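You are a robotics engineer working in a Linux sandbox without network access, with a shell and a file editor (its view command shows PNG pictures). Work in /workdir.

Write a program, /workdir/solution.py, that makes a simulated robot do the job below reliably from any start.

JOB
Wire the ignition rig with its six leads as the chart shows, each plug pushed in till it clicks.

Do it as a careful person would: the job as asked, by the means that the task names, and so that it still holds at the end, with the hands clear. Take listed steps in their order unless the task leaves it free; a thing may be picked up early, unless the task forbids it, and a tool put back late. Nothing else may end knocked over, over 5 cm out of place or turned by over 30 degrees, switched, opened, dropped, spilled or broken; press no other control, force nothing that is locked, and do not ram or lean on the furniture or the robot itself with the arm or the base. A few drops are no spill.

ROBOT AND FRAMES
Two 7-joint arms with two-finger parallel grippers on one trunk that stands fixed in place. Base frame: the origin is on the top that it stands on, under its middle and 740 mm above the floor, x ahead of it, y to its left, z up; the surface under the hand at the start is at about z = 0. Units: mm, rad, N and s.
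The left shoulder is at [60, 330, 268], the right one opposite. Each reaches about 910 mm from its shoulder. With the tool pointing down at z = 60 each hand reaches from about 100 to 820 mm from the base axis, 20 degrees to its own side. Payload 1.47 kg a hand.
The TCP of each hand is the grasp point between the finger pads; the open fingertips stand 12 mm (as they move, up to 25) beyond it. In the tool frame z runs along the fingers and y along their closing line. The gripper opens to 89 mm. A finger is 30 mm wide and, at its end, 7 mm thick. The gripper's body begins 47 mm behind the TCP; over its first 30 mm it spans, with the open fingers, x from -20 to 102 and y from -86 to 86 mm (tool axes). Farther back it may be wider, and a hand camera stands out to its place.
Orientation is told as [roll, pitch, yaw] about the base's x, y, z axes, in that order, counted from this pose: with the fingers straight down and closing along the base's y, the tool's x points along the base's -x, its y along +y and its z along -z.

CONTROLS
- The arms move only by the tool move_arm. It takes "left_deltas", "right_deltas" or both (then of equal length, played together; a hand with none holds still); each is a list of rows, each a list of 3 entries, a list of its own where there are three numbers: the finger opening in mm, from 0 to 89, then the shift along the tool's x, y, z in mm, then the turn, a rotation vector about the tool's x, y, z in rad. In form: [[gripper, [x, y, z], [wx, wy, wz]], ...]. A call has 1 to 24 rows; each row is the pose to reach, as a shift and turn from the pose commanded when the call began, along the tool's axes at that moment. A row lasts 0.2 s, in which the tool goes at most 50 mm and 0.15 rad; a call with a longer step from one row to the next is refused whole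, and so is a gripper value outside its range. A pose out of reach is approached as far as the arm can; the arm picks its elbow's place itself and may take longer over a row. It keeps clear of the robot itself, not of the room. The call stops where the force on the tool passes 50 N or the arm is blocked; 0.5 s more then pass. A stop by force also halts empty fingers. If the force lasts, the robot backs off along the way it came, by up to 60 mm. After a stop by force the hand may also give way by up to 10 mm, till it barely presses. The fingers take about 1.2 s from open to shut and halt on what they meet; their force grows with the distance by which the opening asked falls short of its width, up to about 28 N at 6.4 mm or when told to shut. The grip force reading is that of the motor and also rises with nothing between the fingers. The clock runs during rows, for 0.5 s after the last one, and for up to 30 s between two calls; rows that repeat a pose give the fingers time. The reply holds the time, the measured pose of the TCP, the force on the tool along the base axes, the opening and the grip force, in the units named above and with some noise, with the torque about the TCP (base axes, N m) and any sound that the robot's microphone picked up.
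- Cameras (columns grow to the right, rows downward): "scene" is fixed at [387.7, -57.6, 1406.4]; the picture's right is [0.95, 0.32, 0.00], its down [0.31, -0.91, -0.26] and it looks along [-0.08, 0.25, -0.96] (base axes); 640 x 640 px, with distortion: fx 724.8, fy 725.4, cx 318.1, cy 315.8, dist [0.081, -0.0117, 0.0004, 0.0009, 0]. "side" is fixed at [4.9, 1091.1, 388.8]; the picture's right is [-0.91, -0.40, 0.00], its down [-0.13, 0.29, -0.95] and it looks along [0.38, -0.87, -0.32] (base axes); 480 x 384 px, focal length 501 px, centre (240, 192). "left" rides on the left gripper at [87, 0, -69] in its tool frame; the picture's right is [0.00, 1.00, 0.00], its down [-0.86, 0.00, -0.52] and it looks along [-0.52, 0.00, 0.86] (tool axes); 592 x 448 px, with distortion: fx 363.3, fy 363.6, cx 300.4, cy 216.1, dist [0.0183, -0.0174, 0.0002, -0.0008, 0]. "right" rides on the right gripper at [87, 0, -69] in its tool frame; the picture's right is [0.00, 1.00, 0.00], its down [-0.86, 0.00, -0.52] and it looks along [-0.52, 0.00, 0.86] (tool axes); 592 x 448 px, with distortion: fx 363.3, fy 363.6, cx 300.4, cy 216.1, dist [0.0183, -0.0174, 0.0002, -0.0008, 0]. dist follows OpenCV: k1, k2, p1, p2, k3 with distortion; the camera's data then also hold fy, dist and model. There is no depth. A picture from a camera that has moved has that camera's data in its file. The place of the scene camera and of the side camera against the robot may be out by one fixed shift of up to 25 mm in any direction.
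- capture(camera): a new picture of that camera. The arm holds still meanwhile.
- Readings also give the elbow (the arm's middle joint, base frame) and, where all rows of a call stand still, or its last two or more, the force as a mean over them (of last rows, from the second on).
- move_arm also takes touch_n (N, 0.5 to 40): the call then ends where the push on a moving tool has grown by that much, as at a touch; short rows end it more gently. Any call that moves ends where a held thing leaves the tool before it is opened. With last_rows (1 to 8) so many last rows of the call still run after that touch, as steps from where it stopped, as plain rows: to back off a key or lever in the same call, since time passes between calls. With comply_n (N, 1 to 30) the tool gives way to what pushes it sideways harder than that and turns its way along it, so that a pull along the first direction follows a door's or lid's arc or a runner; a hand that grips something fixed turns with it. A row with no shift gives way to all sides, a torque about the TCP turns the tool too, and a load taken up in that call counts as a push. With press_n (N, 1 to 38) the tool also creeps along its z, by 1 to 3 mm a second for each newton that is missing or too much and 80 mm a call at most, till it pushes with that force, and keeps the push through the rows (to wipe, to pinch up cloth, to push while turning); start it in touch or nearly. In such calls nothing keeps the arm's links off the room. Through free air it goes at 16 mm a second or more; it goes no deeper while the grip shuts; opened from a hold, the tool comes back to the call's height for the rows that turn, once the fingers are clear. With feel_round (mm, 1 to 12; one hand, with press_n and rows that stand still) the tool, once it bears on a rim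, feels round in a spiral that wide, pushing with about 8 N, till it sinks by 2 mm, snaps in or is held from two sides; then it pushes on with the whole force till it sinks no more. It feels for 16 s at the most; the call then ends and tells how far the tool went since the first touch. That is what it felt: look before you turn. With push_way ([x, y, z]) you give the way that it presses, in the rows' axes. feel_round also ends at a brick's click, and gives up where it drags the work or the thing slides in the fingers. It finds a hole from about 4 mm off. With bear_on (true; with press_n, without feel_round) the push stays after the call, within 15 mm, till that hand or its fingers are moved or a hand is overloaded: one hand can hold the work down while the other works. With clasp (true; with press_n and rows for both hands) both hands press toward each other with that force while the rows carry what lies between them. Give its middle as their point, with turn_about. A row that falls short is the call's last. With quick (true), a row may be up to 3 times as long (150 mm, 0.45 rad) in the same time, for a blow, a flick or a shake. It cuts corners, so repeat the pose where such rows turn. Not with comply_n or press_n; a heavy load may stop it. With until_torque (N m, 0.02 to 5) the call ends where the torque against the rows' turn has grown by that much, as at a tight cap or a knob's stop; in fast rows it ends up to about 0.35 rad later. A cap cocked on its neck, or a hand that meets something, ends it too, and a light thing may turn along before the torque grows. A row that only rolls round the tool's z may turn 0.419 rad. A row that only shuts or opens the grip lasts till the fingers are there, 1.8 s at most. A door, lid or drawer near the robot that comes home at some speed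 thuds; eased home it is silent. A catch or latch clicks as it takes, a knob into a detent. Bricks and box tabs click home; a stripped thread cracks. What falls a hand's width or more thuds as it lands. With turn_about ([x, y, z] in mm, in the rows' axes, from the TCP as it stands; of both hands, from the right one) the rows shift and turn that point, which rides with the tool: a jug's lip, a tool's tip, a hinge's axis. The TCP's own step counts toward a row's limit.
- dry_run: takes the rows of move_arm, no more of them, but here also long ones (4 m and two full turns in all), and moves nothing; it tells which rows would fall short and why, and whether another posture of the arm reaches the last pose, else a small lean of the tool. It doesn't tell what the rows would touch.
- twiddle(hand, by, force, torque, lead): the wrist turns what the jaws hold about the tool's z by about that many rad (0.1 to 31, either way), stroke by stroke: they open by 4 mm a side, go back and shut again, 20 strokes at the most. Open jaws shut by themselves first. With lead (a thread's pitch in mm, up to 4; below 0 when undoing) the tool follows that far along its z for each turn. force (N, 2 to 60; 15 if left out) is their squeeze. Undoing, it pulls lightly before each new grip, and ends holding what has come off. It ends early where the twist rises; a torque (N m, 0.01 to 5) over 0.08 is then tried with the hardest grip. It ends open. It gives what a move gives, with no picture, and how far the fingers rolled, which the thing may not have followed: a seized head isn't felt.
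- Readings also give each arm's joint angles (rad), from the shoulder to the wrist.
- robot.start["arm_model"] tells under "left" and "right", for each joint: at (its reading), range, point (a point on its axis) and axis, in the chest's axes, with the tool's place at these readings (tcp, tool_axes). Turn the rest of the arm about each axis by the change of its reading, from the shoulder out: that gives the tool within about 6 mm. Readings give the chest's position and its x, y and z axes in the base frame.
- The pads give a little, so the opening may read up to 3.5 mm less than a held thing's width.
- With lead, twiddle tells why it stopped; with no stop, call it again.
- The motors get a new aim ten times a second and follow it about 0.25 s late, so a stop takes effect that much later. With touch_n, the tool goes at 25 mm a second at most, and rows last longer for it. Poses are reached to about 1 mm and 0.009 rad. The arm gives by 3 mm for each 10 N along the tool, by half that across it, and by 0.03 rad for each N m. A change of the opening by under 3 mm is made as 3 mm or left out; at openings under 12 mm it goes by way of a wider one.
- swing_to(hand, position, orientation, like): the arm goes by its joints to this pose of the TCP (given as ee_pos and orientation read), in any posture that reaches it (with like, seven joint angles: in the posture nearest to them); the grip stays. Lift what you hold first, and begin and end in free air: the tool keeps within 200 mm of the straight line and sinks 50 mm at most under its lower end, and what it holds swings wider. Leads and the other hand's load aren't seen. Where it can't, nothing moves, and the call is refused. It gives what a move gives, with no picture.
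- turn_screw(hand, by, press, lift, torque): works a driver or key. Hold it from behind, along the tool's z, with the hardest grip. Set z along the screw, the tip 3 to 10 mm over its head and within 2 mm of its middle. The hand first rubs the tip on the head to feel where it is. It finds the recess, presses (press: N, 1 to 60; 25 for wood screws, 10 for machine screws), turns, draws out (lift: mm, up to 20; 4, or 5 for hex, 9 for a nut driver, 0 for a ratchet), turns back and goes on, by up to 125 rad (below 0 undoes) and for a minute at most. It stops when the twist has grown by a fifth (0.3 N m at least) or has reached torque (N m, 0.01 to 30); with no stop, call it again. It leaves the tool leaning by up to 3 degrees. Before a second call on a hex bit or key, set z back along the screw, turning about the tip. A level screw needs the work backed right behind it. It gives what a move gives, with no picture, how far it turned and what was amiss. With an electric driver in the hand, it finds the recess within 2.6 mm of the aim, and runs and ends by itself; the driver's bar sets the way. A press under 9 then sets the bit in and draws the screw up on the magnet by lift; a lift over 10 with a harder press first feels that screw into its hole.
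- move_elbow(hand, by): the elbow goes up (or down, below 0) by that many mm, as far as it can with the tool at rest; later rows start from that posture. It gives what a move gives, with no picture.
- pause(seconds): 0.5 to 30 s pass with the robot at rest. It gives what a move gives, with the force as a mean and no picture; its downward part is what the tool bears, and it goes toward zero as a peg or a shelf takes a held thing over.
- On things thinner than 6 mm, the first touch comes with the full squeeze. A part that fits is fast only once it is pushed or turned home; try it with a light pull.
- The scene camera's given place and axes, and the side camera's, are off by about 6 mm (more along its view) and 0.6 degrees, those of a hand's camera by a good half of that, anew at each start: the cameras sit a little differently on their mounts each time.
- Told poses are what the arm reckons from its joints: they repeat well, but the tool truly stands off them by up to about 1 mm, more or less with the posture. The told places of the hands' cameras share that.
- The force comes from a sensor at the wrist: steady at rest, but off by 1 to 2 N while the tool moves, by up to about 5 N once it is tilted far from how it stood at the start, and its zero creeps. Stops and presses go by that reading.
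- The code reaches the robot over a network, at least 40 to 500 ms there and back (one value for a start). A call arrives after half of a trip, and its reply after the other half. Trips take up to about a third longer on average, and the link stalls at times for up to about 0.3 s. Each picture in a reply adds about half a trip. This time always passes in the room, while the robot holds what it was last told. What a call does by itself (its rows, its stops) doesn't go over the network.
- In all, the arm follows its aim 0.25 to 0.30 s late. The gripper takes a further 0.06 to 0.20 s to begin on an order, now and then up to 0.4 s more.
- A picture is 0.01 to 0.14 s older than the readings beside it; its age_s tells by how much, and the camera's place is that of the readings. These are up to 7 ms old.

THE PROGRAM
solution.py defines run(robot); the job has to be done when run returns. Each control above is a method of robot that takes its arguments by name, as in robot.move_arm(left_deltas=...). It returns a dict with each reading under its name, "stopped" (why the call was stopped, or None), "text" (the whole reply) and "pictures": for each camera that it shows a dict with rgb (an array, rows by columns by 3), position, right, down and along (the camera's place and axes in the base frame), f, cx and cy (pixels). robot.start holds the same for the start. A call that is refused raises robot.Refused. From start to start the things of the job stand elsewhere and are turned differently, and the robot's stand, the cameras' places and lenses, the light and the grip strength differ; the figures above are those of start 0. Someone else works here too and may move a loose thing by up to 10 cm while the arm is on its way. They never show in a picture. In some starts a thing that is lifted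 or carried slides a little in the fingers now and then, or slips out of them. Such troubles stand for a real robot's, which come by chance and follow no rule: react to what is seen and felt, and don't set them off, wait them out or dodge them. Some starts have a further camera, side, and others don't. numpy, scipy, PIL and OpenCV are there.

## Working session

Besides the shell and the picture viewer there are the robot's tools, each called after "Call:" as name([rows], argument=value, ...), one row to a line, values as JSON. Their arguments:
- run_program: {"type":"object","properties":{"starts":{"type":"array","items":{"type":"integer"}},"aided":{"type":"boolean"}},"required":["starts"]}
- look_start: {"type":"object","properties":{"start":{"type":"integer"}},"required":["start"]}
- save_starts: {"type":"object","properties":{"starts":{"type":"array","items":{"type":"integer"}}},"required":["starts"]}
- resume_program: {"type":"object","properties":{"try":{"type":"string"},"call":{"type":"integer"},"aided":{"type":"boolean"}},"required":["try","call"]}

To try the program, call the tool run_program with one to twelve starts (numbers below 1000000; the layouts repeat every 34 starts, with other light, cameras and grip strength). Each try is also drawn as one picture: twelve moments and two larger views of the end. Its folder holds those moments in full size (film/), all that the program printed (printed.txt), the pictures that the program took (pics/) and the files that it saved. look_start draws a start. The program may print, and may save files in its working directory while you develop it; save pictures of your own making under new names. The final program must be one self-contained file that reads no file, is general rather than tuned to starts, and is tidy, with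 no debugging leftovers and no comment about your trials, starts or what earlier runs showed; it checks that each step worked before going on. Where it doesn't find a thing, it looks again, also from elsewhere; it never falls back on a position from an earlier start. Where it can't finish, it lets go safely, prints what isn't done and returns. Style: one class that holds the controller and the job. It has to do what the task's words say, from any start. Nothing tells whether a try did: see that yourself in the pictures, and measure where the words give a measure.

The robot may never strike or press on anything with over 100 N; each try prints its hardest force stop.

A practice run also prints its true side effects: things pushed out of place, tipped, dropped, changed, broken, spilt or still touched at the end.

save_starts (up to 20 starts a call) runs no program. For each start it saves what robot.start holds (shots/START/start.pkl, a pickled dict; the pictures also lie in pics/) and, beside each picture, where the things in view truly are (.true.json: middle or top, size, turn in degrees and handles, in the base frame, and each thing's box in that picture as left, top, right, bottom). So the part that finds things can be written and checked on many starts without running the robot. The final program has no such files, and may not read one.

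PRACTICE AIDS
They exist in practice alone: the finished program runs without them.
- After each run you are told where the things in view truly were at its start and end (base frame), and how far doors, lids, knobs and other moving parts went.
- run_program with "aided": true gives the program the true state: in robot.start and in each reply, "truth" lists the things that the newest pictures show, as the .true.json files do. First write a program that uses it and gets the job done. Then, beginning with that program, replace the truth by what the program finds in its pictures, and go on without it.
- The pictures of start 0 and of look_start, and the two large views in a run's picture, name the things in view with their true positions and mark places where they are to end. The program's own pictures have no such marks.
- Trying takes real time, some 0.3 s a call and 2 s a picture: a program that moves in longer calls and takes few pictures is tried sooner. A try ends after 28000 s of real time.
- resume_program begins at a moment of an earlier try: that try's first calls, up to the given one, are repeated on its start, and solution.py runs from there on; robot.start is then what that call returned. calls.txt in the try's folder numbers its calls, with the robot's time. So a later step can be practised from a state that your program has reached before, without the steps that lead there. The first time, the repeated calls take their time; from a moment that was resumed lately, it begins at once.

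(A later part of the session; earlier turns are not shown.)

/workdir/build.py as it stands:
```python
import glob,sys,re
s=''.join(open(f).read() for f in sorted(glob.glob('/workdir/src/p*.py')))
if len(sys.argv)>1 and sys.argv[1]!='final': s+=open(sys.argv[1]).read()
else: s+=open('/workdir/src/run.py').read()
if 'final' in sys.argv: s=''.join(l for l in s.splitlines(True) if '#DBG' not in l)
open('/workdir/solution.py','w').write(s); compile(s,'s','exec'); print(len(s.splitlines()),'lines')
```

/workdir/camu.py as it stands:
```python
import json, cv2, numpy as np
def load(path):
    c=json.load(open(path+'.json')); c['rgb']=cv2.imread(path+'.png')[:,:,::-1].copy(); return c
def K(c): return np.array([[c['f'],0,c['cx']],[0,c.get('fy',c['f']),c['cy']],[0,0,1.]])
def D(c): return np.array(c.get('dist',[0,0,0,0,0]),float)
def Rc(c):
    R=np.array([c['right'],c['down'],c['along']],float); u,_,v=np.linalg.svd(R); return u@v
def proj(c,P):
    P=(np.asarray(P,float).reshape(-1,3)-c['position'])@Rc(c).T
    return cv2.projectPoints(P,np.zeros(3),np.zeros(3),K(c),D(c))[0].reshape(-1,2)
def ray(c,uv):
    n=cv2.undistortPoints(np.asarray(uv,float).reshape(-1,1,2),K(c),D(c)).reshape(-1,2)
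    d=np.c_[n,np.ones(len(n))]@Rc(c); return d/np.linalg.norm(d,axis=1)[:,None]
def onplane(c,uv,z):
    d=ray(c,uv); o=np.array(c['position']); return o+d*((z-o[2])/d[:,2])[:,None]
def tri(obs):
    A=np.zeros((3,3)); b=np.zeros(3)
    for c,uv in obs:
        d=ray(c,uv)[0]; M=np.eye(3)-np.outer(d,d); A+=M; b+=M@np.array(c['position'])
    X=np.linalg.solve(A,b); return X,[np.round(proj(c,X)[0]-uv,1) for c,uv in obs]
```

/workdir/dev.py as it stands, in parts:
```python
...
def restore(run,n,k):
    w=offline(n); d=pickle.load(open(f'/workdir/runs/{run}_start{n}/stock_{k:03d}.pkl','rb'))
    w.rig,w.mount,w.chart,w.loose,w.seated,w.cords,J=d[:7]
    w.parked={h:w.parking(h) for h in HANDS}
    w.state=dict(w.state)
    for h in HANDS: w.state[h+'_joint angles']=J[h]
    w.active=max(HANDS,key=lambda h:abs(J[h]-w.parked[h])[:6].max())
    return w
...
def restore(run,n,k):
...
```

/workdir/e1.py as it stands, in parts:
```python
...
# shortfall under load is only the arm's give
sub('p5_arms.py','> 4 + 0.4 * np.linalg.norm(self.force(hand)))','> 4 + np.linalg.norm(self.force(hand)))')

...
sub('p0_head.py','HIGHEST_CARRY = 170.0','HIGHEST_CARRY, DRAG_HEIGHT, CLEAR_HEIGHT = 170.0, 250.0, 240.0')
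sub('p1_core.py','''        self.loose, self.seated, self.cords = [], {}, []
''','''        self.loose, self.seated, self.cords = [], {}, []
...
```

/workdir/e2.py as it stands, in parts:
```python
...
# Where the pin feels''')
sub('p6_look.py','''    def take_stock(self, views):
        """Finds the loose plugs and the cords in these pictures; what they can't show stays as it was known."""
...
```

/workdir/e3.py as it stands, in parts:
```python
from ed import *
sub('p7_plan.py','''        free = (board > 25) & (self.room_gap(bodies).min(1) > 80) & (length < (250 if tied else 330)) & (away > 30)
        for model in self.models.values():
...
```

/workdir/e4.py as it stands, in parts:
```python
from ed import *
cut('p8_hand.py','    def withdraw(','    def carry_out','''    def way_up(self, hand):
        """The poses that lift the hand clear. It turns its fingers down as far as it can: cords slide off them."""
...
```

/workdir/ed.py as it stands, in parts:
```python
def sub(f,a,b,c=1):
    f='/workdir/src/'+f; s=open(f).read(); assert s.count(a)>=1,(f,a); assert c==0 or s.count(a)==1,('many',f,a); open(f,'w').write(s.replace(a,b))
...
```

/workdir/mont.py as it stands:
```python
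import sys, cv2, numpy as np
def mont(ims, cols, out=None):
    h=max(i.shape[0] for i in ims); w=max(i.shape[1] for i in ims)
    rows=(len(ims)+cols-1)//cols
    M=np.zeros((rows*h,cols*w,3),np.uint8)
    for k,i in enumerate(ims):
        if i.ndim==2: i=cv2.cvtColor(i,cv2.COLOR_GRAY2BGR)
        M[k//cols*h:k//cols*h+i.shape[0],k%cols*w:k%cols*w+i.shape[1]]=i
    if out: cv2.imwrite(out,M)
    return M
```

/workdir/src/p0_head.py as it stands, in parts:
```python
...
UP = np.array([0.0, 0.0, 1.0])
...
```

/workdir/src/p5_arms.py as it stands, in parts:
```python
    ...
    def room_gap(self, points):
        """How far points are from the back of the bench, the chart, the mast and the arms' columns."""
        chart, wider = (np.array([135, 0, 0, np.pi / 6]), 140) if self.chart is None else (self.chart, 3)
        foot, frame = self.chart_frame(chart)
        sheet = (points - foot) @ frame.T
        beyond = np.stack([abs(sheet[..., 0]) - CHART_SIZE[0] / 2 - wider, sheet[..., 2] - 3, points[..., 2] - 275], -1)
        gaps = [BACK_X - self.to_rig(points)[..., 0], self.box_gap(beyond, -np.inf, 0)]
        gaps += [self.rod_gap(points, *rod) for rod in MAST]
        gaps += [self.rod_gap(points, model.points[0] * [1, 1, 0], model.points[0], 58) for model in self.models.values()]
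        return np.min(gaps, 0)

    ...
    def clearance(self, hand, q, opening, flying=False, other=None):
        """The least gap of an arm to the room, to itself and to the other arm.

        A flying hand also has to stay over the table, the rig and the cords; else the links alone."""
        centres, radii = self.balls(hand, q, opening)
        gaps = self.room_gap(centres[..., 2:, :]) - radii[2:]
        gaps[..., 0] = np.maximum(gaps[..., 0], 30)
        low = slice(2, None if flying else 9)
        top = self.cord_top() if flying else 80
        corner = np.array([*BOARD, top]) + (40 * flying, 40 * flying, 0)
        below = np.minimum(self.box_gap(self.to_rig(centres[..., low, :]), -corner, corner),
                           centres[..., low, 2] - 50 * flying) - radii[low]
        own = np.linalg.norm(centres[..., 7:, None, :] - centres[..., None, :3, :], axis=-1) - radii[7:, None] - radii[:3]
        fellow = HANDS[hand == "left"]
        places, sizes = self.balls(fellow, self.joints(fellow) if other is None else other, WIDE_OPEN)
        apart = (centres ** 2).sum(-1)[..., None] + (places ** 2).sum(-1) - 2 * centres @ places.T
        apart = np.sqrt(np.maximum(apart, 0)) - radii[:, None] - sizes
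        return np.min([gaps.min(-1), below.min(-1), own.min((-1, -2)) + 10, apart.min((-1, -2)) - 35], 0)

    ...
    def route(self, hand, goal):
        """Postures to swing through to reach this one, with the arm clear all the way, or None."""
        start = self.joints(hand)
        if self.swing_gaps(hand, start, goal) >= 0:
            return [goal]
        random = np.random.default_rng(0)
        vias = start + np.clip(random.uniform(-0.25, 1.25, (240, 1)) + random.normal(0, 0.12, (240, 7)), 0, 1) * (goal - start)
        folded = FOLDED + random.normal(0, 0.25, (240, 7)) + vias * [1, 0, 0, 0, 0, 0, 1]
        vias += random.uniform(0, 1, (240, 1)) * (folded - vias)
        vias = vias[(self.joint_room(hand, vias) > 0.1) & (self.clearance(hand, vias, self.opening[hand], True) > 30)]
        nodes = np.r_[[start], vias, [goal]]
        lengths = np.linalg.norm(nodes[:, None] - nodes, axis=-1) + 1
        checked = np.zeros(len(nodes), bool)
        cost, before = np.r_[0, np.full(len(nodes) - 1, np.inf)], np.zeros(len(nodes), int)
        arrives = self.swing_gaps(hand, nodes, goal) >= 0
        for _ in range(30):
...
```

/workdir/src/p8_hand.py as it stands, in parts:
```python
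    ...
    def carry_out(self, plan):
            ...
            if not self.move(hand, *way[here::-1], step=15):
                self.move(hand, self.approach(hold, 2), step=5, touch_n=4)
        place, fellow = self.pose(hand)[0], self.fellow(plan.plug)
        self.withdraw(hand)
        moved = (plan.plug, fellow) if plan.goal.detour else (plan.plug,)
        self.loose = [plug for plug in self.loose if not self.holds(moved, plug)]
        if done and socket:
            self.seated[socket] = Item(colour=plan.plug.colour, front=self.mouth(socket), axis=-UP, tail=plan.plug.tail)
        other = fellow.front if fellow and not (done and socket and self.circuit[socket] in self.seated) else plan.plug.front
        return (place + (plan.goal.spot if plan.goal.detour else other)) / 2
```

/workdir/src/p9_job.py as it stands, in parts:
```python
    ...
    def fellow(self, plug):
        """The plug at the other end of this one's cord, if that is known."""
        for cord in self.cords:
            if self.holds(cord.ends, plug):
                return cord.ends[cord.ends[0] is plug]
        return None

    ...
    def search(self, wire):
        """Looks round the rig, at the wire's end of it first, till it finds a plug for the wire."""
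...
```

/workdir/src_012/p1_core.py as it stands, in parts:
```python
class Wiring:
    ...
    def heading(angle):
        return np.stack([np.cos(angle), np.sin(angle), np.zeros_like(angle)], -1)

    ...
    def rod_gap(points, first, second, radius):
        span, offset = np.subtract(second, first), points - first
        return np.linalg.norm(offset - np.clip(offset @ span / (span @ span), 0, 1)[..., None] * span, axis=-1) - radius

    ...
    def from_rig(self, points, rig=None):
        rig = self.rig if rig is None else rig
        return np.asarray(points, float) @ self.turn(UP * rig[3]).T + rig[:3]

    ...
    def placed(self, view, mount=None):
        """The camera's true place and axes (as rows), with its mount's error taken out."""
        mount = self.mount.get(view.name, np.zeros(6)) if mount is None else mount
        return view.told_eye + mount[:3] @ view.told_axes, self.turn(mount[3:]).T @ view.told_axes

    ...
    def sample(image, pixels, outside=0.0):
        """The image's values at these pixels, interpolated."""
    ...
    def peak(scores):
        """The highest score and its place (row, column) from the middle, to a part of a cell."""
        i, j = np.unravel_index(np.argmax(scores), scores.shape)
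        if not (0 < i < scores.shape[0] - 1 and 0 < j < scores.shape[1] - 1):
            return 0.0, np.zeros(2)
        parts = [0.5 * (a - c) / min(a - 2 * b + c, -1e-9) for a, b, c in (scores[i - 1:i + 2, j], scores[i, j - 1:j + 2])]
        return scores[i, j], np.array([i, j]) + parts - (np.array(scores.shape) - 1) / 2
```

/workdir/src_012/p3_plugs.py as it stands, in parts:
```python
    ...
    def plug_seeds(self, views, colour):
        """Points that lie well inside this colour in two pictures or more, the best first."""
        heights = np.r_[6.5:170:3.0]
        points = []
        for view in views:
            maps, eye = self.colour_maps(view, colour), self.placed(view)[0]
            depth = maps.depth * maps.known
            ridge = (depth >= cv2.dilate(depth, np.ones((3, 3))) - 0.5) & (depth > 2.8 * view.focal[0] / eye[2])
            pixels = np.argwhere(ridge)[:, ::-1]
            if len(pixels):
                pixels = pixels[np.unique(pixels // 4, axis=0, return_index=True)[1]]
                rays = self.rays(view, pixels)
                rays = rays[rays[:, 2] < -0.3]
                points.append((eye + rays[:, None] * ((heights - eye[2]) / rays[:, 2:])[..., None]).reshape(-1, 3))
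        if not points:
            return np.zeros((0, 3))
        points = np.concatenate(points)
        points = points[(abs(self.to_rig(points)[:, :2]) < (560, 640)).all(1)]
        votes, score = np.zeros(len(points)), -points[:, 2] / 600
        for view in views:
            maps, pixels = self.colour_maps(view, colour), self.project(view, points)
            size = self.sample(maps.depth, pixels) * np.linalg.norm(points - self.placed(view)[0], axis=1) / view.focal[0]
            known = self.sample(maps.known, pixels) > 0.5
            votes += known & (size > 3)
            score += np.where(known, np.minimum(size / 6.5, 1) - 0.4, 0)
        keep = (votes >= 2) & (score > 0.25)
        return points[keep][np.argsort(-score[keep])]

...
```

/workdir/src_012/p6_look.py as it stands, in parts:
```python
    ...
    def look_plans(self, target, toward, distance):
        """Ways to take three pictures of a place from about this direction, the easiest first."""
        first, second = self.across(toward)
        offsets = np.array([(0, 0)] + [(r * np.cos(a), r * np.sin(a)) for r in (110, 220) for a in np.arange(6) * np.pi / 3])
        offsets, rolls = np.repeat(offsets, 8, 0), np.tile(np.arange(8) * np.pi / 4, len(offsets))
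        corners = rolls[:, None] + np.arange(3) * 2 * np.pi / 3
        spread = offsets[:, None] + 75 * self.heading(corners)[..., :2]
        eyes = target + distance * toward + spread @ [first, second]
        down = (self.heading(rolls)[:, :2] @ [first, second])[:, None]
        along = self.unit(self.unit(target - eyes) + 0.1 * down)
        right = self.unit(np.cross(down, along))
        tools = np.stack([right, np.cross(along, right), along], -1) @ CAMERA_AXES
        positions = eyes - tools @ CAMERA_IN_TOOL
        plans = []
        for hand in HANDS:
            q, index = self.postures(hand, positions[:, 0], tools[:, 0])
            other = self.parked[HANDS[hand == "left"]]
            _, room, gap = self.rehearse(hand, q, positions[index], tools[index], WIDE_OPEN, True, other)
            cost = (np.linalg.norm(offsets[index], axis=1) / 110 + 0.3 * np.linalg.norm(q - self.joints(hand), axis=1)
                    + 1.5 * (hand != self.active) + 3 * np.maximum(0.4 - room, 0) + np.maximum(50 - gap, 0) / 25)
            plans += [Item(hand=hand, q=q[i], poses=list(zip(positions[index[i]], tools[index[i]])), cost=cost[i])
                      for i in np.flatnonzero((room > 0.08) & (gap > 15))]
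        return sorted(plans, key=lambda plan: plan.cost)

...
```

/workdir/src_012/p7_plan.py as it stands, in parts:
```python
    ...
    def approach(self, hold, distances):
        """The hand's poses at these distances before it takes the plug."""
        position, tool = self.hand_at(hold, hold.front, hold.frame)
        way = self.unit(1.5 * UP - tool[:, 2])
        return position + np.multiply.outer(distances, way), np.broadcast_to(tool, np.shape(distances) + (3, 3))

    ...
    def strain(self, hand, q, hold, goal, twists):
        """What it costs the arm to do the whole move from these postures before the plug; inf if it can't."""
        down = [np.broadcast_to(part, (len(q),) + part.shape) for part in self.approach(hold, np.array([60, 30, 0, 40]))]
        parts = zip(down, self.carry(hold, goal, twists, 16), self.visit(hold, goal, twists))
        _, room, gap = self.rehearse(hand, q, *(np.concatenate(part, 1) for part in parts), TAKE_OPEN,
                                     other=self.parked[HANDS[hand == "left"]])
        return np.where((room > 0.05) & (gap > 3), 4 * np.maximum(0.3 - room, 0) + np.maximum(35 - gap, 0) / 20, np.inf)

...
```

```bash
cd /workdir; grep -n -B3 -A3 "size = self.sample(maps.depth" src/p3_plugs.py; python - <<'E'
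from ed import *
sub('p1_core.py','''        parts = [0.5 * (a - c) / min(a - 2 * b + c, -1e-9) for a, b, c in (scores[i - 1:i + 2, j], scores[i, j - 1:j + 2])]
''','''        lines = scores[i - 1:i + 2, j], scores[i, j - 1:j + 2]
        parts = [0.5 * (a - c) / min(a - 2 * b + c, -1e-9) for a, b, c in lines]
''')
sub('p3_plugs.py','''            size = self.sample(maps.depth, pixels) * np.linalg.norm(points - self.placed(view)[0], axis=1) / view.focal[0]
''','''            distances = np.linalg.norm(points - self.placed(view)[0], axis=1)
            size = self.sample(maps.depth, pixels) * distances / view.focal[0]
''')
sub('p5_arms.py','''        gaps += [self.rod_gap(points, model.points[0] * [1, 1, 0], model.points[0], 58) for model in self.models.values()]
''','''        gaps += [self.rod_gap(points, arm.points[0] * [1, 1, 0], arm.points[0], 58) for arm in self.models.values()]
''')
sub('p5_arms.py','''        own = np.linalg.norm(centres[..., 7:, None, :] - centres[..., None, :3, :], axis=-1) - radii[7:, None] - radii[:3]
''','''        own = np.linalg.norm(centres[..., 7:, None, :] - centres[..., None, :3, :], axis=-1)
        own -= radii[7:, None] + radii[:3]
''')
sub('p5_arms.py','''        vias = start + np.clip(random.uniform(-0.25, 1.25, (240, 1)) + random.normal(0, 0.12, (240, 7)), 0, 1) * (goal - start)
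''','''        shares = random.uniform(-0.25, 1.25, (240, 1)) + random.normal(0, 0.12, (240, 7))
        vias = start + np.clip(shares, 0, 1) * (goal - start)
''')
sub('p6_look.py','''        offsets = np.array([(0, 0)] + [(r * np.cos(a), r * np.sin(a)) for r in (110, 220) for a in np.arange(6) * np.pi / 3])
''','''        ring = self.heading(np.arange(6) * np.pi / 3)[:, :2]
        offsets = np.r_[[(0, 0)], 110 * ring, 220 * ring]
''')
sub('p7_plan.py','''        down = [np.broadcast_to(part, (len(q),) + part.shape) for part in self.approach(hold, np.array([60, 30, 0, 40]))]
''','''        down = self.approach(hold, np.tile([60, 30, 0, 40], (len(q), 1)))
''')
sub('p8_hand.py','''        other = fellow.front if fellow and not (done and socket and self.circuit[socket] in self.seated) else plan.plug.front
''','''        finished = done and socket and self.circuit[socket] in self.seated
        other = fellow.front if fellow and not finished else plan.plug.front
''')
E
python build.py; python lint.py; cat t_why.py | head -30
```

```text
183-        votes, score = np.zeros(len(points)), -points[:, 2] / 600
184-        for view in views:
185-            maps, pixels = self.colour_maps(view, colour), self.project(view, points)
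186:            size = self.sample(maps.depth, pixels) * np.linalg.norm(points - self.placed(view)[0], axis=1) / view.focal[0]
187-            known = self.sample(maps.known, pixels) > 0.5
188-            votes += known & (size > 3)
189-            score += np.where(known, np.minimum(size / 6.5, 1) - 0.4, 0)
1951 lines
unknown attrs []
unused methods [] unused attrs set()
unused globals []
undefined x top
undefined s top
undefined y top
undefined z top
undefined r top
long lines []
from dev import *
run,n,k,colour,so=sys.argv[1],int(sys.argv[2]),int(sys.argv[3]),sys.argv[4],sys.argv[5]
w=restore(run,n,k)
wire=(colour,so,w.circuit[so])
C=w.candidates(wire); print([desc(w,p) for p in C], 'chart',w.chart)
for p in C:
    for name,H in (('direct',w.holds_on(p,SLANTS)),('shift',w.holds_on(p,SHIFT_SLANTS,(None,22,14))),('cord',w.cord_holds(p))):
        print(name,len(H))
        for h in H[:10]:
            out=[]
            for hand in HANDS:
                st=w.postures(hand,*w.approach(h,np.array([100])))[0]
                cl=w.clearance(hand,st,TAKE_OPEN,other=w.parked[HANDS[hand=='left']]) if len(st) else np.zeros(0)
                if len(st):
                    down=[np.broadcast_to(part,(len(st),)+part.shape) for part in w.approach(h,np.array([60,30,0,40]))]
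                    _,room,gap=w.rehearse(hand,st,*down,TAKE_OPEN,other=w.parked[HANDS[hand=='left']])
                    out.append((hand,len(st),cl.max().round(),room.max().round(2),gap.max().round()))
            print('   slant %.0f back %.0f cost %.1f'%(np.degrees(h.slant),h.back,h.cost),out)
    print('spots',len(w.spots(p,so)))
t=time.time()
for P in w.choices(C,so,False):
    print('   ',len(P),'%.1fs'%(time.time()-t),[pdesc(w,x) for x in sorted(P,key=lambda p:p.cost)[:2]]); t=time.time()
```

```bash
cd /workdir; python t_why.py 012 36 39 orange A | tail -6 | cut -c1-250; python - <<'E'
from dev import *
w=restore('012',36,39)
print(len(w.look_plans(w.from_rig([0,0,40]),UP,350.0)), w.route('left',w.parked['left']) is not None)
E
python build.py
```

```text
   slant -90 back 178 cost 2.6 [('left', 3, np.float64(69.0), np.float64(1.14), np.float64(69.0))]
spots 20
    0 1.6s []
    162 24.4s ['left [127. 317.   7.] slant 35 lean 0 back 22 twist 160 to A cost 3.0', 'left [ 85. 313.   7.] slant 35 lean -0 back 22 twist 160 to A cost 3.1']
    104 21.9s ['left [ 85. 313.   7.] slant -90 lean 0 back 82 twist -74 to  [-84. 387.   9.] az -159 pitch -0 cost 5.0', 'left [ 85. 313.   7.] slant -90 lean 0 back 82 twist -82 to  [-136.  392.    9.] az -167 pitch -0 cost 5.1']
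    0 0.0s []
141 True
1951 lines
```

Call:
run_program(starts=[44,48,52,55,57,59,60,61,62,63,64,66])

```text
start 44: the program ran to its end; ended at 1609 s after 874 calls; force stops 0; side effects: none; picture: runs/017_start44/film.png
truly, at the start (base frame, mm): spark lead middle [724.0, 387.0, 2.0]; orange plug middle [626.0, 350.0, 7.0], turned 167.0 degrees; orange plug middle [641.0, 311.0, 7.0], turned -149.0 degrees; spark lead middle [801.0, 360.0, 5.0]; orange plug middle [722.0, 289.0, 7.0], turned 112.0 degrees; orange plug middle [744.0, 273.0, 7.0], turned -117.0 degrees; spark lead middle [98.0, -53.0, 2.0]; orange plug middle [169.0, 30.0, 7.0], turned -166.0 degrees; orange plug middle [195.0, -3.0, 7.0], turned -139.0 degrees; spark lead middle [214.0, -212.0, 2.0]; orange plug middle [296.0, -140.0, 7.0], turned -175.0 degrees; orange plug middle [317.0, -176.0, 7.0], turned -147.0 degrees; red lead middle [633.0, 445.0, 2.0]; red plug middle [542.0, 389.0, 7.0], turned 177.0 degrees; red plug middle [571.0, 358.0, 7.0], turned -141.0 degrees; blue lead middle [36.0, 93.0, 2.0]
truly, at the end (base frame, mm): spark lead middle [481.0, 227.0, 86.0]; orange plug middle [400.0, 225.0, 52.0], turned 36.0 degrees; orange plug middle [459.0, 177.0, 52.0], turned -144.0 degrees; spark lead middle [458.0, 230.0, 134.0]; orange plug middle [530.0, 248.0, 52.0], turned 145.0 degrees; orange plug middle [380.0, 206.0, 52.0], turned -9.0 degrees; spark lead middle [326.0, 110.0, 71.0]; orange plug middle [340.0, 166.0, 53.0], turned 14.0 degrees; orange plug middle [388.0, 107.0, 52.0], turned 171.0 degrees; spark lead middle [305.0, 146.0, 71.0]; orange plug middle [317.0, 36.0, 52.0], turned 120.0 degrees; orange plug middle [360.0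, 186.0, 52.0], turned 95.0 degrees; red lead middle [419.0, 246.0, 87.0]; red plug middle [419.0, 245.0, 54.0], turned 7.0 degrees; red plug middle [487.0, 300.0, 54.0], turned 23.0 degrees; blue lead middle [317.0, 89.0, 84.0]

start 48: the program ran to its end; ended at 1161 s after 646 calls; force stops 0; side effects: none; picture: runs/017_start48/film.png
truly, at the start (base frame, mm): spark lead middle [705.0, 430.0, 2.0]; orange plug middle [617.0, 365.0, 7.0], turned -154.0 degrees; orange plug middle [648.0, 337.0, 7.0], turned -133.0 degrees; spark lead middle [750.0, 352.0, 2.0]; orange plug middle [680.0, 268.0, 7.0], turned -141.0 degrees; orange plug middle [717.0, 248.0, 7.0], turned -120.0 degrees; spark lead middle [141.0, -151.0, 4.0]; orange plug middle [212.0, -61.0, 7.0], turned 139.0 degrees; orange plug middle [229.0, -97.0, 7.0], turned 141.0 degrees; spark lead middle [298.0, -217.0, 2.0]; orange plug middle [395.0, -166.0, 7.0], turned 172.0 degrees; orange plug middle [407.0, -206.0, 7.0], turned -160.0 degrees; red lead middle [527.0, 548.0, 2.0]; red plug middle [451.0, 473.0, 7.0], turned -170.0 degrees; red plug middle [485.0, 449.0, 7.0], turned -128.0 degrees; blue lead middle [100.0, -117.0, 2.0]
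truly, at the end (base frame, mm): spark lead middle [382.0, 173.0, 71.0]; orange plug middle [459.0, 177.0, 52.0], turned -131.0 degrees; orange plug middle [399.0, 226.0, 52.0], turned 34.0 degrees; spark lead middle [465.0, 258.0, 99.0]; orange plug middle [530.0, 248.0, 52.0], turned 101.0 degrees; orange plug middle [380.0, 206.0, 53.0], turned -14.0 degrees; spark lead middle [394.0, 174.0, 55.0]; orange plug middle [388.0, 107.0, 52.0], turned 173.0 degrees; orange plug middle [340.0, 166.0, 52.0], turned 2.0 degrees; spark lead middle [369.0, 134.0, 82.0]; orange plug middle [360.0, 186.0, 54.0], turned 173.0 degrees; orange plug middle [317.0, 36.0, 52.0], turned 47.0 degrees; red lead middle [452.0, 317.0, 64.0]; red plug middle [419.0, 245.0, 54.0], turned 68.0 degrees; red plug middle [488.0, 301.0, 54.0], turned -64.0 degrees; blue lead middle [265.0, 140.0, 55.0]

start 52: the program ran to its end; ended at 2665 s after 1380 calls; force stops 2, the hardest at 54 N; side effects: none; picture: runs/017_start52/film.png
truly, at the start (base frame, mm): spark lead middle [321.0, 646.0, 2.0]; orange plug middle [316.0, 538.0, 7.0], turned -104.0 degrees; orange plug middle [358.0, 544.0, 7.0], turned -83.0 degrees; spark lead middle [464.0, 679.0, 2.0]; orange plug middle [401.0, 590.0, 7.0], turned -136.0 degrees; orange plug middle [439.0, 573.0, 7.0], turned -115.0 degrees; spark lead middle [295.0, -161.0, 2.0]; orange plug middle [316.0, -54.0, 7.0], turned -137.0 degrees; orange plug middle [355.0, -70.0, 7.0], turned -110.0 degrees; spark lead middle [512.0, -149.0, 2.0]; orange plug middle [447.0, -61.0, 7.0], turned -89.0 degrees; orange plug middle [485.0, -43.0, 7.0], turned -62.0 degrees; red lead middle [164.0, 565.0, 2.0]; red plug middle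 [138.0, 461.0, 7.0], turned -138.0 degrees; red plug middle [180.0, 459.0, 7.0], turned -96.0 degrees; blue lead middle [195.0, -83.0, 2.0]
truly, at the end (base frame, mm): spark lead middle [342.0, 316.0, 65.0]; orange plug middle [273.0, 292.0, 52.0], turned 75.0 degrees; orange plug middle [349.0, 300.0, 53.0], turned -82.0 degrees; spark lead middle [274.0, 349.0, 82.0]; orange plug middle [349.0, 400.0, 53.0], turned -62.0 degrees; orange plug middle [273.0, 264.0, 53.0], turned -35.0 degrees; spark lead middle [323.0, 136.0, 90.0]; orange plug middle [273.0, 208.0, 52.0], turned -119.0 degrees; orange plug middle [349.0, 200.0, 52.0], turned -140.0 degrees; spark lead middle [263.0, 153.0, 67.0]; orange plug middle [349.0, 100.0, 52.0], turned -164.0 degrees; orange plug middle [273.0, 236.0, 52.0], turned 131.0 degrees; red lead middle [252.0, 340.0, 61.0]; red plug middle [282.0, 408.0, 54.0], turned 71.0 degrees; red plug middle [273.0, 321.0, 54.0], turned 135.0 degrees; blue lead middle [269.0, 110.0, 77.0]

start 55: the program ran to its end; ended at 997 s after 560 calls; force stops 0; side effects: none; picture: runs/017_start55/film.png
truly, at the start (base frame, mm): spark lead middle [296.0, 669.0, 2.0]; orange plug middle [314.0, 561.0, 7.0], turned -91.0 degrees; orange plug middle [354.0, 576.0, 7.0], turned -70.0 degrees; spark lead middle [463.0, 654.0, 2.0]; orange plug middle [413.0, 557.0, 7.0], turned -128.0 degrees; orange plug middle [454.0, 546.0, 7.0], turned -107.0 degrees; spark lead middle [307.0, -147.0, 2.0]; orange plug middle [314.0, -37.0, 7.0], turned -130.0 degrees; orange plug middle [355.0, -49.0, 7.0], turned -103.0 degrees; spark lead middle [493.0, -143.0, 2.0]; orange plug middle [496.0, -34.0, 7.0], turned -128.0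 degrees; orange plug middle [537.0, -44.0, 7.0], turned -101.0 degrees; red lead middle [185.0, 646.0, 2.0]; red plug middle [167.0, 541.0, 7.0], turned -134.0 degrees; red plug middle [209.0, 542.0, 7.0], turned -92.0 degrees; blue lead middle [197.0, -124.0, 2.0]
truly, at the end (base frame, mm): spark lead middle [292.0, 311.0, 93.0]; orange plug middle [273.0, 264.0, 52.0], turned 167.0 degrees; orange plug middle [349.0, 400.0, 52.0], turned -70.0 degrees; spark lead middle [322.0, 340.0, 67.0]; orange plug middle [273.0, 292.0, 52.0], turned 23.0 degrees; orange plug middle [349.0, 300.0, 53.0], turned -106.0 degrees; spark lead middle [299.0, 185.0, 155.0]; orange plug middle [273.0, 208.0, 53.0], turned -167.0 degrees; orange plug middle [349.0, 200.0, 52.0], turned -106.0 degrees; spark lead middle [278.0, 152.0, 62.0]; orange plug middle [349.0, 100.0, 52.0], turned -143.0 degrees; orange plug middle [273.0, 236.0, 52.0], turned 132.0 degrees; red lead middle [279.0, 319.0, 94.0]; red plug middle [272.0, 319.0, 55.0], turned 10.0 degrees; red plug middle [282.0, 407.0, 54.0], turned 62.0 degrees; blue lead middle [267.0, 150.0, 61.0]

start 57: the program ran to its end; ended at 1781 s after 947 calls; force stops 1, the hardest at 50 N; side effects: none; picture: runs/017_start57/film.png
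truly, at the start (base frame, mm): spark lead middle [183.0, 140.0, 2.0]; orange plug middle [226.0, 40.0, 7.0], turned -77.0 degrees; orange plug middle [261.0, 64.0, 7.0], turned -56.0 degrees; spark lead middle [246.0, 228.0, 2.0]; orange plug middle [302.0, 135.0, 7.0], turned -69.0 degrees; orange plug middle [333.0, 163.0, 7.0], turned -48.0 degrees; spark lead middle [704.0, -418.0, 2.0]; orange plug middle [609.0, -364.0, 7.0], turned -65.0 degrees; orange plug middle [636.0, -332.0, 7.0], turned -38.0 degrees; spark lead middle [825.0, -300.0, 2.0]; orange plug middle [727.0, -251.0, 7.0], turned -62.0 degrees; orange plug middle [752.0, -218.0, 7.0], turned -35.0 degrees; red lead middle [87.0, 57.0, 2.0]; red plug middle [161.0, -20.0, 7.0], turned -81.0 degrees; red plug middle [185.0, 15.0, 7.0], turned -39.0 degrees; blue lead middle [579.0, -542.0, 2.0]
truly, at the end (base frame, mm): spark lead middle [316.0, -116.0, 64.0]; orange plug middle [360.0, -186.0, 52.0], turned -131.0 degrees; orange plug middle [318.0, -36.0, 52.0], turned 101.0 degrees; spark lead middle [363.0, -185.0, 68.0]; orange plug middle [340.0, -166.0, 52.0], turned -10.0 degrees; orange plug middle [388.0, -107.0, 52.0], turned -28.0 degrees; spark lead middle [484.0, -195.0, 76.0]; orange plug middle [400.0, -226.0, 54.0], turned 150.0 degrees; orange plug middle [459.0, -178.0, 52.0], turned 59.0 degrees; spark lead middle [471.0, -183.0, 103.0]; orange plug middle [530.0, -248.0, 53.0], turned 76.0 degrees; orange plug middle [380.0, -205.0, 54.0], turned 13.0 degrees; red lead middle [259.0, -141.0, 58.0]; red plug middle [320.0, -147.0, 54.0], turned 0.0 degrees; red plug middle [266.0, -78.0, 54.0], turned 106.0 degrees; blue lead middle [417.0, -271.0, 63.0]

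start 59: the program ran to its end; ended at 1808 s after 977 calls; force stops 0; side effects: none; picture: runs/017_start59/film.png
truly, at the start (base frame, mm): spark lead middle [182.0, 130.0, 2.0]; orange plug middle [236.0, 36.0, 7.0], turned -90.0 degrees; orange plug middle [268.0, 62.0, 7.0], turned -108.0 degrees; spark lead middle [221.0, 191.0, 2.0]; orange plug middle [303.0, 119.0, 7.0], turned 13.0 degrees; orange plug middle [323.0, 156.0, 7.0], turned -11.0 degrees; spark lead middle [688.0, -389.0, 2.0]; orange plug middle [586.0, -351.0, 7.0], turned -56.0 degrees; orange plug middle [608.0, -315.0, 7.0], turned -29.0 degrees; spark lead middle [842.0, -248.0, 2.0]; orange plug middle [732.0, -245.0, 7.0], turned -38.0 degrees; orange plug middle [742.0, -204.0, 7.0], turned -10.0 degrees; red lead middle [107.0, 109.0, 2.0]; red plug middle [143.0, 8.0, 7.0], turned -105.0 degrees; red plug middle [179.0, 30.0, 7.0], turned -63.0 degrees; blue lead middle [559.0, -481.0, 2.0]
truly, at the end (base frame, mm): spark lead middle [391.0, -168.0, 57.0]; orange plug middle [388.0, -107.0, 52.0], turned -92.0 degrees; orange plug middle [340.0, -166.0, 52.0], turned -79.0 degrees; spark lead middle [321.0, -110.0, 59.0]; orange plug middle [318.0, -36.0, 52.0], turned 170.0 degrees; orange plug middle [360.0, -186.0, 52.0], turned 174.0 degrees; spark lead middle [397.0, -169.0, 62.0]; orange plug middle [459.0, -178.0, 52.0], turned 59.0 degrees; orange plug middle [400.0, -226.0, 52.0], turned -39.0 degrees; spark lead middle [472.0, -183.0, 105.0]; orange plug middle [530.0, -248.0, 52.0], turned 77.0 degrees; orange plug middle [379.0, -206.0, 54.0], turned 16.0 degrees; red lead middle [257.0, -138.0, 62.0]; red plug middle [321.0, -146.0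, 54.0], turned 32.0 degrees; red plug middle [265.0, -77.0, 55.0], turned 34.0 degrees; blue lead middle [478.0, -245.0, 59.0]

start 60: the program ran to its end; ended at 1354 s after 743 calls; force stops 0; side effects: none; picture: runs/017_start60/film.png
truly, at the start (base frame, mm): spark lead middle [726.0, 423.0, 2.0]; orange plug middle [633.0, 366.0, 7.0], turned -160.0 degrees; orange plug middle [661.0, 335.0, 7.0], turned -139.0 degrees; spark lead middle [769.0, 329.0, 2.0]; orange plug middle [668.0, 290.0, 7.0], turned -170.0 degrees; orange plug middle [690.0, 254.0, 7.0], turned -149.0 degrees; spark lead middle [164.0, -150.0, 3.0]; orange plug middle [195.0, -46.0, 7.0], turned 157.0 degrees; orange plug middle [232.0, -64.0, 7.0], turned 156.0 degrees; spark lead middle [149.0, -186.0, 5.0]; orange plug middle [245.0, -127.0, 7.0], turned -160.0 degrees; orange plug middle [257.0, -176.0, 7.0], turned -172.0 degrees; red lead middle [577.0, 521.0, 2.0]; red plug middle [488.0, 462.0, 7.0], turned 179.0 degrees; red plug middle [518.0, 432.0, 7.0], turned -139.0 degrees; blue lead middle [71.0, -80.0, 2.0]
truly, at the end (base frame, mm): spark lead middle [394.0, 166.0, 55.0]; orange plug middle [459.0, 177.0, 52.0], turned -137.0 degrees; orange plug middle [399.0, 225.0, 52.0], turned 86.0 degrees; spark lead middle [471.0, 215.0, 113.0]; orange plug middle [530.0, 248.0, 52.0], turned 145.0 degrees; orange plug middle [380.0, 206.0, 53.0], turned -76.0 degrees; spark lead middle [341.0, 148.0, 83.0]; orange plug middle [318.0, 36.0, 52.0], turned 176.0 degrees; orange plug middle [360.0, 186.0, 53.0], turned -3.0 degrees; spark lead middle [329.0, 167.0, 60.0]; orange plug middle [388.0, 107.0, 52.0], turned 142.0 degrees; orange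 plug middle [340.0, 166.0, 53.0], turned 8.0 degrees; red lead middle [484.0, 244.0, 130.0]; red plug middle [487.0, 301.0, 54.0], turned -65.0 degrees; red plug middle [419.0, 245.0, 55.0], turned -118.0 degrees; blue lead middle [319.0, 75.0, 124.0]

start 61: the program ran to its end; ended at 1187 s after 682 calls; force stops 0; side effects: none; picture: runs/017_start61/film.png
truly, at the start (base frame, mm): spark lead middle [138.0, 99.0, 4.0]; orange plug middle [225.0, 33.0, 7.0], turned 62.0 degrees; orange plug middle [244.0, 72.0, 7.0], turned 60.0 degrees; spark lead middle [223.0, 233.0, 2.0]; orange plug middle [274.0, 137.0, 7.0], turned -73.0 degrees; orange plug middle [307.0, 163.0, 7.0], turned -52.0 degrees; spark lead middle [634.0, -454.0, 2.0]; orange plug middle [557.0, -376.0, 7.0], turned -81.0 degrees; orange plug middle [592.0, -353.0, 7.0], turned -54.0 degrees; spark lead middle [748.0, -449.0, 2.0]; orange plug middle [668.0, -375.0, 7.0], turned -79.0 degrees; orange plug middle [702.0, -351.0, 7.0], turned -51.0 degrees; red lead middle [97.0, 50.0, 2.0]; red plug middle [110.0, -56.0, 7.0], turned -123.0 degrees; red plug middle [150.0, -43.0, 7.0], turned -73.0 degrees; blue lead middle [491.0, -470.0, 2.0]
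truly, at the end (base frame, mm): spark lead middle [380.0, -185.0, 67.0]; orange plug middle [388.0, -107.0, 52.0], turned -42.0 degrees; orange plug middle [340.0, -166.0, 52.0], turned 118.0 degrees; spark lead middle [378.0, -91.0, 79.0]; orange plug middle [318.0, -36.0, 52.0], turned -179.0 degrees; orange plug middle [360.0, -186.0, 52.0], turned 47.0 degrees; spark lead middle [408.0, -158.0, 123.0]; orange plug middle [459.0, -178.0, 52.0], turned -36.0 degrees; orange plug middle [400.0, -226.0, 52.0], turned -28.0 degrees; spark lead middle [461.0, -189.0, 103.0]; orange plug middle [530.0, -248.0, 52.0], turned 77.0 degrees; orange plug middle [380.0, -206.0, 52.0], turned -29.0 degrees; red lead middle [276.0, -151.0, 58.0]; red plug middle [320.0, -147.0, 55.0], turned 40.0 degrees; red plug middle [264.0, -79.0, 54.0], turned 108.0 degrees; blue lead middle [439.0, -304.0, 54.0]

start 62: the program ran to its end; ended at 1914 s after 1057 calls; force stops 0; side effects: none; picture: runs/017_start62/film.png
truly, at the start (base frame, mm): spark lead middle [279.0, 620.0, 2.0]; orange plug middle [295.0, 512.0, 7.0], turned -92.0 degrees; orange plug middle [334.0, 526.0, 7.0], turned -72.0 degrees; spark lead middle [496.0, 638.0, 2.0]; orange plug middle [480.0, 530.0, 7.0], turned -109.0 degrees; orange plug middle [522.0, 532.0, 7.0], turned -88.0 degrees; spark lead middle [361.0, -105.0, 2.0]; orange plug middle [333.0, 0.0, 7.0], turned -111.0 degrees; orange plug middle [374.0, 3.0, 7.0], turned -84.0 degrees; spark lead middle [468.0, -152.0, 2.0]; orange plug middle [444.0, -45.0, 7.0], turned -113.0 degrees; orange plug middle [486.0, -44.0, 7.0], turned -86.0 degrees; red lead middle [206.0, 662.0, 2.0]; red plug middle [190.0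, 556.0, 7.0], turned -133.0 degrees; red plug middle [232.0, 558.0, 7.0], turned -91.0 degrees; blue lead middle [200.0, -119.0, 2.0]
truly, at the end (base frame, mm): spark lead middle [290.0, 289.0, 69.0]; orange plug middle [273.0, 264.0, 53.0], turned 165.0 degrees; orange plug middle [349.0, 400.0, 55.0], turned -91.0 degrees; spark lead middle [287.0, 232.0, 73.0]; orange plug middle [273.0, 292.0, 53.0], turned 154.0 degrees; orange plug middle [349.0, 300.0, 52.0], turned -84.0 degrees; spark lead middle [298.0, 243.0, 74.0]; orange plug middle [349.0, 200.0, 53.0], turned -121.0 degrees; orange plug middle [273.0, 208.0, 52.0], turned 56.0 degrees; spark lead middle [329.0, 180.0, 127.0]; orange plug middle [349.0, 100.0, 52.0], turned -91.0 degrees; orange plug middle [273.0, 236.0, 55.0], turned 129.0 degrees; red lead middle [239.0, 356.0, 56.0]; red plug middle [272.0, 320.0, 54.0], turned -7.0 degrees; red plug middle [281.0, 408.0, 55.0], turned -17.0 degrees; blue lead middle [227.0, 147.0, 76.0]

start 63: the program ran to its end; ended at 1723 s after 907 calls; force stops 0; side effects: none; picture: runs/017_start63/film.png
truly, at the start (base frame, mm): spark lead middle [717.0, 427.0, 2.0]; orange plug middle [621.0, 375.0, 7.0], turned -162.0 degrees; orange plug middle [648.0, 342.0, 7.0], turned -141.0 degrees; spark lead middle [794.0, 358.0, 2.0]; orange plug middle [706.0, 293.0, 7.0], turned -154.0 degrees; orange plug middle [737.0, 264.0, 7.0], turned -134.0 degrees; spark lead middle [107.0, -130.0, 2.0]; orange plug middle [187.0, -56.0, 7.0], turned -173.0 degrees; orange plug middle [209.0, -91.0, 7.0], turned -146.0 degrees; spark lead middle [230.0, -208.0, 2.0]; orange plug middle [315.0, -139.0, 7.0], turned -177.0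 degrees; orange plug middle [335.0, -177.0, 7.0], turned -150.0 degrees; red lead middle [550.0, 474.0, 2.0]; red plug middle [449.0, 439.0, 7.0], turned 165.0 degrees; red plug middle [470.0, 403.0, 7.0], turned -154.0 degrees; blue lead middle [92.0, -47.0, 2.0]
truly, at the end (base frame, mm): spark lead middle [482.0, 216.0, 91.0]; orange plug middle [400.0, 225.0, 52.0], turned 41.0 degrees; orange plug middle [459.0, 177.0, 52.0], turned -148.0 degrees; spark lead middle [478.0, 216.0, 94.0]; orange plug middle [530.0, 248.0, 52.0], turned 155.0 degrees; orange plug middle [380.0, 206.0, 52.0], turned -53.0 degrees; spark lead middle [378.0, 113.0, 56.0]; orange plug middle [389.0, 107.0, 52.0], turned 41.0 degrees; orange plug middle [340.0, 166.0, 52.0], turned -141.0 degrees; spark lead middle [313.0, 138.0, 63.0]; orange plug middle [360.0, 186.0, 52.0], turned -42.0 degrees; orange plug middle [317.0, 36.0, 52.0], turned 87.0 degrees; red lead middle [478.0, 251.0, 140.0]; red plug middle [488.0, 301.0, 54.0], turned -110.0 degrees; red plug middle [419.0, 245.0, 55.0], turned -158.0 degrees; blue lead middle [323.0, 73.0, 99.0]

start 64: the program ran to its end; ended at 1402 s after 771 calls; force stops 0; side effects: none; picture: runs/017_start64/film.png
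truly, at the start (base frame, mm): spark lead middle [696.0, 457.0, 2.0]; orange plug middle [616.0, 383.0, 7.0], turned -148.0 degrees; orange plug middle [650.0, 358.0, 7.0], turned -127.0 degrees; spark lead middle [772.0, 349.0, 2.0]; orange plug middle [671.0, 306.0, 7.0], turned -168.0 degrees; orange plug middle [695.0, 271.0, 7.0], turned -147.0 degrees; spark lead middle [122.0, -111.0, 2.0]; orange plug middle [213.0, -38.0, 7.0], turned -87.0 degrees; orange plug middle [219.0, -87.0, 7.0], turned -133.0 degrees; spark lead middle [201.0, -178.0, 2.0]; orange plug middle [302.0, -136.0, 7.0], turned 153.0 degrees; orange plug middle [311.0, -177.0, 7.0], turned 166.0 degrees; red lead middle [488.0, 540.0, 2.0]; red plug middle [453.0, 439.0, 7.0], turned -144.0 degrees; red plug middle [494.0, 433.0, 7.0], turned -102.0 degrees; blue lead middle [78.0, 119.0, 2.0]
truly, at the end (base frame, mm): spark lead middle [395.0, 169.0, 55.0]; orange plug middle [459.0, 177.0, 52.0], turned -125.0 degrees; orange plug middle [400.0, 225.0, 52.0], turned 35.0 degrees; spark lead middle [467.0, 250.0, 72.0]; orange plug middle [380.0, 206.0, 52.0], turned 85.0 degrees; orange plug middle [530.0, 248.0, 52.0], turned -105.0 degrees; spark lead middle [398.0, 185.0, 79.0]; orange plug middle [388.0, 107.0, 53.0], turned -155.0 degrees; orange plug middle [340.0, 166.0, 52.0], turned 59.0 degrees; spark lead middle [320.0, 107.0, 66.0]; orange plug middle [318.0, 36.0, 52.0], turned 34.0 degrees; orange plug middle [360.0, 186.0, 53.0], turned 88.0 degrees; red lead middle [469.0, 316.0, 77.0]; red plug middle [418.0, 246.0, 54.0], turned 50.0 degrees; red plug middle [488.0, 300.0, 54.0], turned -119.0 degrees; blue lead middle [257.0, 146.0, 56.0]

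start 66: the program ran to its end; ended at 2947 s after 1638 calls; force stops 0; side effects: spark lead is still touched; picture: runs/017_start66/film.png
truly, at the start (base frame, mm): spark lead middle [341.0, 686.0, 3.0]; orange plug middle [307.0, 575.0, 7.0], turned -180.0 degrees; orange plug middle [348.0, 587.0, 7.0], turned -105.0 degrees; spark lead middle [401.0, 661.0, 4.0]; orange plug middle [398.0, 560.0, 7.0], turned -157.0 degrees; orange plug middle [440.0, 552.0, 7.0], turned 16.0 degrees; spark lead middle [304.0, -167.0, 2.0]; orange plug middle [336.0, -62.0, 7.0], turned -143.0 degrees; orange plug middle [373.0, -82.0, 7.0], turned -116.0 degrees; spark lead middle [534.0, -77.0, 2.0]; orange plug middle [480.0, 18.0, 7.0], turned -96.0 degrees; orange plug middle [519.0, 31.0, 7.0], turned -69.0 degrees; red lead middle [189.0, 608.0, 2.0]; red plug middle [207.0, 503.0, 7.0], turned -115.0 degrees; red plug middle [246.0, 518.0, 7.0], turned -73.0 degrees; blue lead middle [199.0, -103.0, 2.0]
truly, at the end (base frame, mm): spark lead middle [171.0, 355.0, 22.0]; orange plug middle [223.0, 464.0, 9.0], turned -67.0 degrees; orange plug middle [209.0, 344.0, 7.0], turned 0.0 degrees; spark lead middle [316.0, 247.0, 65.0]; orange plug middle [273.0, 292.0, 52.0], turned -66.0 degrees; orange plug middle [349.0, 300.0, 52.0], turned -87.0 degrees; spark lead middle [318.0, 267.0, 86.0]; orange plug middle [273.0, 208.0, 52.0], turned -122.0 degrees; orange plug middle [349.0, 200.0, 53.0], turned -147.0 degrees; spark lead middle [339.0, 188.0, 92.0]; orange plug middle [349.0, 100.0, 52.0], turned -72.0 degrees; orange plug middle [273.0, 236.0, 52.0], turned 129.0 degrees; red lead middle [236.0, 356.0, 57.0]; red plug middle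 [273.0, 319.0, 54.0], turned -56.0 degrees; red plug middle [282.0, 407.0, 54.0], turned -35.0 degrees; blue lead middle [279.0, 109.0, 64.0]
                                                                                                                                                                                                                                                                                                                                                                                                                                                                                                                                                                                                                                                                                                                                                                                                                                                                                                                                                                                                                                                                                                                                                                                                                                                                                                                                                                                                                                                                                                                                                                                                                                                                                                                                                                                                                                                                                                                                                                                                                                                                                                                                                                                                                                                                                                                                                 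                                                                                                                                                                                                           
Not done: the orange lead from A to 2.
```

```bash
cd /workdir; cp -r src src_017; cat > t_press.py <<'E'
import sys,re
run=sys.argv[1]; only=sys.argv[2]
for n in [int(a) for a in sys.argv[3:]]:
    out=[]; cur=''; head=''; bad=False; hand=''
    for l in open(f'runs/{run}_start{n}/printed.txt'):
        m=re.search(r' plan (\w+) (\w+) .* to (\S+) slant (-?\d+) lean (-?\d+)',l)
        if m: head=f'{n} t={l.split()[0]} {m[1]} {m[2]} to {m[3]} s{m[4]} lean {m[5]}'; out=[]; cur=''; bad=False; so=m[3]
        m=re.search(r'in hand \[(.*?)\] (\S+) \[(.*?)\] \[(.*?)\] (\S+) (\S+) pic (\d+)',l)
        if m: hand='m(%s) p%s'%(' '.join('%.1f'%float(x) for x in m[1].split()),m[7])
        m=re.search(r'probe (\(.*?\)) depth (\S+)',l)
        if m: cur+=(hand if not cur else '')+' P%s d%s'%(m[1].replace(' ',''),m[2])
        m=re.search(r'press (\S+) \[(.*?)\] \[(.*?)\] \[(.*?)\]',l)
        if m: f=[float(x) for x in m[2].split()]; cur+=' %s:%.0f'%(m[1],f[2])
        m=re.search(r'rise \[(.*?)\] (\S+) \d+ pic (\d+)',l)
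        if m and cur: cur+=' RISE %s(%s,p%s)'%(m[1].split()[2],m[2],m[3]); bad=True
        if 'shoulder at' in l: cur+=' SH'
        if 'heard' in l and cur: cur+=' '+l.split()[-1].upper()
        if 'SLID' in l: cur+=' SLID '
        if 'AGAIN' in l: out.append(cur+' AGAIN'); cur=''; bad=True
        if 'RESULT' in l and 'None' not in l:
            out.append(cur+' '+l.split()[3]); bad|='False' in l
            if only=='all' or (only=='bad' and bad) or so in only.split(','): print(head); print(*['    '+o for o in out],sep='\n')
E
python t_press.py 017 3 48; python t_press.py 017 3,4 57; python t_press.py 017 3 59; python t_press.py 017 A,3 62
```

```text
48 t=815.5 left orange to 3 s35 lean 0
    m(-0.3 -0.2 0.8) p115 P(0,0) d7.9 7.1:-0 7.0:2 6.9:6 6.6:8 6.1:11 5.2:14 3.2:13 3.3:14 3.2:12 3.0:16 3.1:19 2.9:24 RISE 1.82(0.36,p116) AGAIN
    m(-0.4 -0.1 0.4) p119 P(0,0) d1.1 P(-2.2,0) d-0.2 P(2.2,0) d0.6 P(0,2) d4.0 11.0:1 10.6:5 8.5:3 8.0:6 8.0:9 7.7:12 7.2:16 6.3:15 5.1:16 3.5:16 SNAP 2.4:19 RISE 1.93(0.37,p120) True
57 t=981.1 right orange to 4 s35 lean 0
    m(-0.7 -0.2 0.8) p121 P(0,0) d6.1 8.9:-3 9.1:2 8.1:3 7.7:5 6.6:7 6.2:10 5.6:13 5.3:12 5.0:14 4.9:14 3.0:14 3.2:14 3.0:16 2.8:15 2.8:16 2.8:19 2.6:20 RISE 1.91(0.42,p122) AGAIN
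    m(-0.8 -0.4 1.2) p125 P(0,0) d6.6 8.4:-4 8.6:-1 7.9:3 7.6:6 7.6:11 6.9:12 6.3:14 5.0:14 3.0:14 3.0:14 2.7:13 SNAP 2.0:15 RISE 1.32(0.53,p126) True
57 t=1349.0 right orange to 3 s45 lean 0
    m(0.6 0.0 0.6) p166 P(0,0) d6.2 8.8:-2 9.0:1 7.6:3 7.0:6 6.6:10 6.5:12 6.4:16 5.7:17 5.5:21 RISE 5.89(0.72,p167) AGAIN
    m(0.0 0.1 1.6) p170 P(0,0) d8.6 6.4:1 6.7:3 6.8:10 6.7:12 6.2:14 6.0:19 6.1:21 RISE 5.96(0.53,p171) AGAIN
    m(-0.4 0.1 1.4) p174 P(0,0) d1.7 2.0:0 2.1:3 0.5:3 -0.4:6 10.9:6 10.5:9 9.9:11 7.2:8 7.2:13 7.1:10 7.0:15 6.9:16 6.9:19 6.6:20 6.3:20 RISE 6.37(0.62,p175) AGAIN
    m(-1.0 0.1 1.3) p178 P(0,0) d6.5 8.5:-2 8.7:0 7.5:2 7.3:4 6.8:8 6.3:10 6.0:11 4.8:14 4.7:14 3.3:14 2.6:16 SNAP 1.6:16 RISE 1.62(0.32,p179) True
59 t=1262.7 right orange to 3 s55 lean -0
    m(0.3 0.1 -0.7) p153 P(0,0) d3.7 11.3:2 10.7:4 8.5:3 7.4:6 7.1:8 6.2:9 5.5:11 5.0:14 4.7:16 3.0:18 3.1:16 2.7:17 2.4:16 2.6:18 2.4:18 2.2:18 1.9:23 RISE 1.7(0.44,p154) AGAIN
    m(-0.4 0.1 0.2) p157 P(0,0) d6.0 9.0:-3 9.1:3 7.5:4 6.9:6 6.4:8 5.7:10 5.2:12 3.4:11 3.1:16 2.7:16 2.7:14 2.4:15 2.3:20 2.3:19 2.1:20 RISE 1.58(0.47,p158) AGAIN
    m(-0.3 -0.1 0.3) p161 P(0,0) d8.7 6.3:-0 6.2:3 5.6:9 5.1:12 4.9:10 4.6:13 2.9:15 2.3:13 2.0:16 2.0:21 RISE 1.54(0.48,p162) AGAIN
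    m(-0.6 0.1 -0.4) p165 P(0,0) d8.8 6.2:0 6.4:3 6.0:9 5.7:10 4.7:13 3.1:12 3.0:10 2.7:13 2.2:16 SNAP 1.8:20 RISE 1.68(0.50,p166) True
62 t=271.5 left orange to A s35 lean 0
    m(-0.0 -0.1 0.4) p45 P(0,0) d8.6 6.4:-0 6.6:4 6.2:6 6.0:11 5.3:13 4.7:14 SNAP 1.0:9 True
62 t=1049.4 right orange to 3 s35 lean 0
    m(0.5 0.0 0.2) p141 P(0,0) d5.7 9.3:-2 9.7:1 9.3:2 7.8:4 7.9:5 7.6:8 7.2:9 7.1:10 7.2:12 7.1:15 6.2:16 5.3:15 5.0:16 3.6:16 3.6:16 3.4:18 3.2:17 3.0:16 3.2:17 2.7:18 2.8:20 2.8:22 RISE 1.78(0.56,p142) AGAIN
    m(0.2 -0.0 0.3) p145 P(0,0) d6.5 8.5:-2 9.2:2 8.4:3 7.2:3 7.3:5 7.2:8 6.6:9 6.3:11 5.5:12 4.9:13 4.5:15 2.9:15 2.7:16 2.2:18 SNAP 0.7:19 RISE 2.8(0.57,p146) AGAIN
    m(-1.3 -0.2 0.0) p149 P(0,0) d7.8 7.2:0 7.1:2 7.0:5 6.6:7 6.1:8 6.0:10 5.1:10 5.1:12 3.2:13 3.3:12 2.8:14 2.7:17 2.5:19 SNAP 1.8:20 RISE 2.43(0.53,p150) True
```

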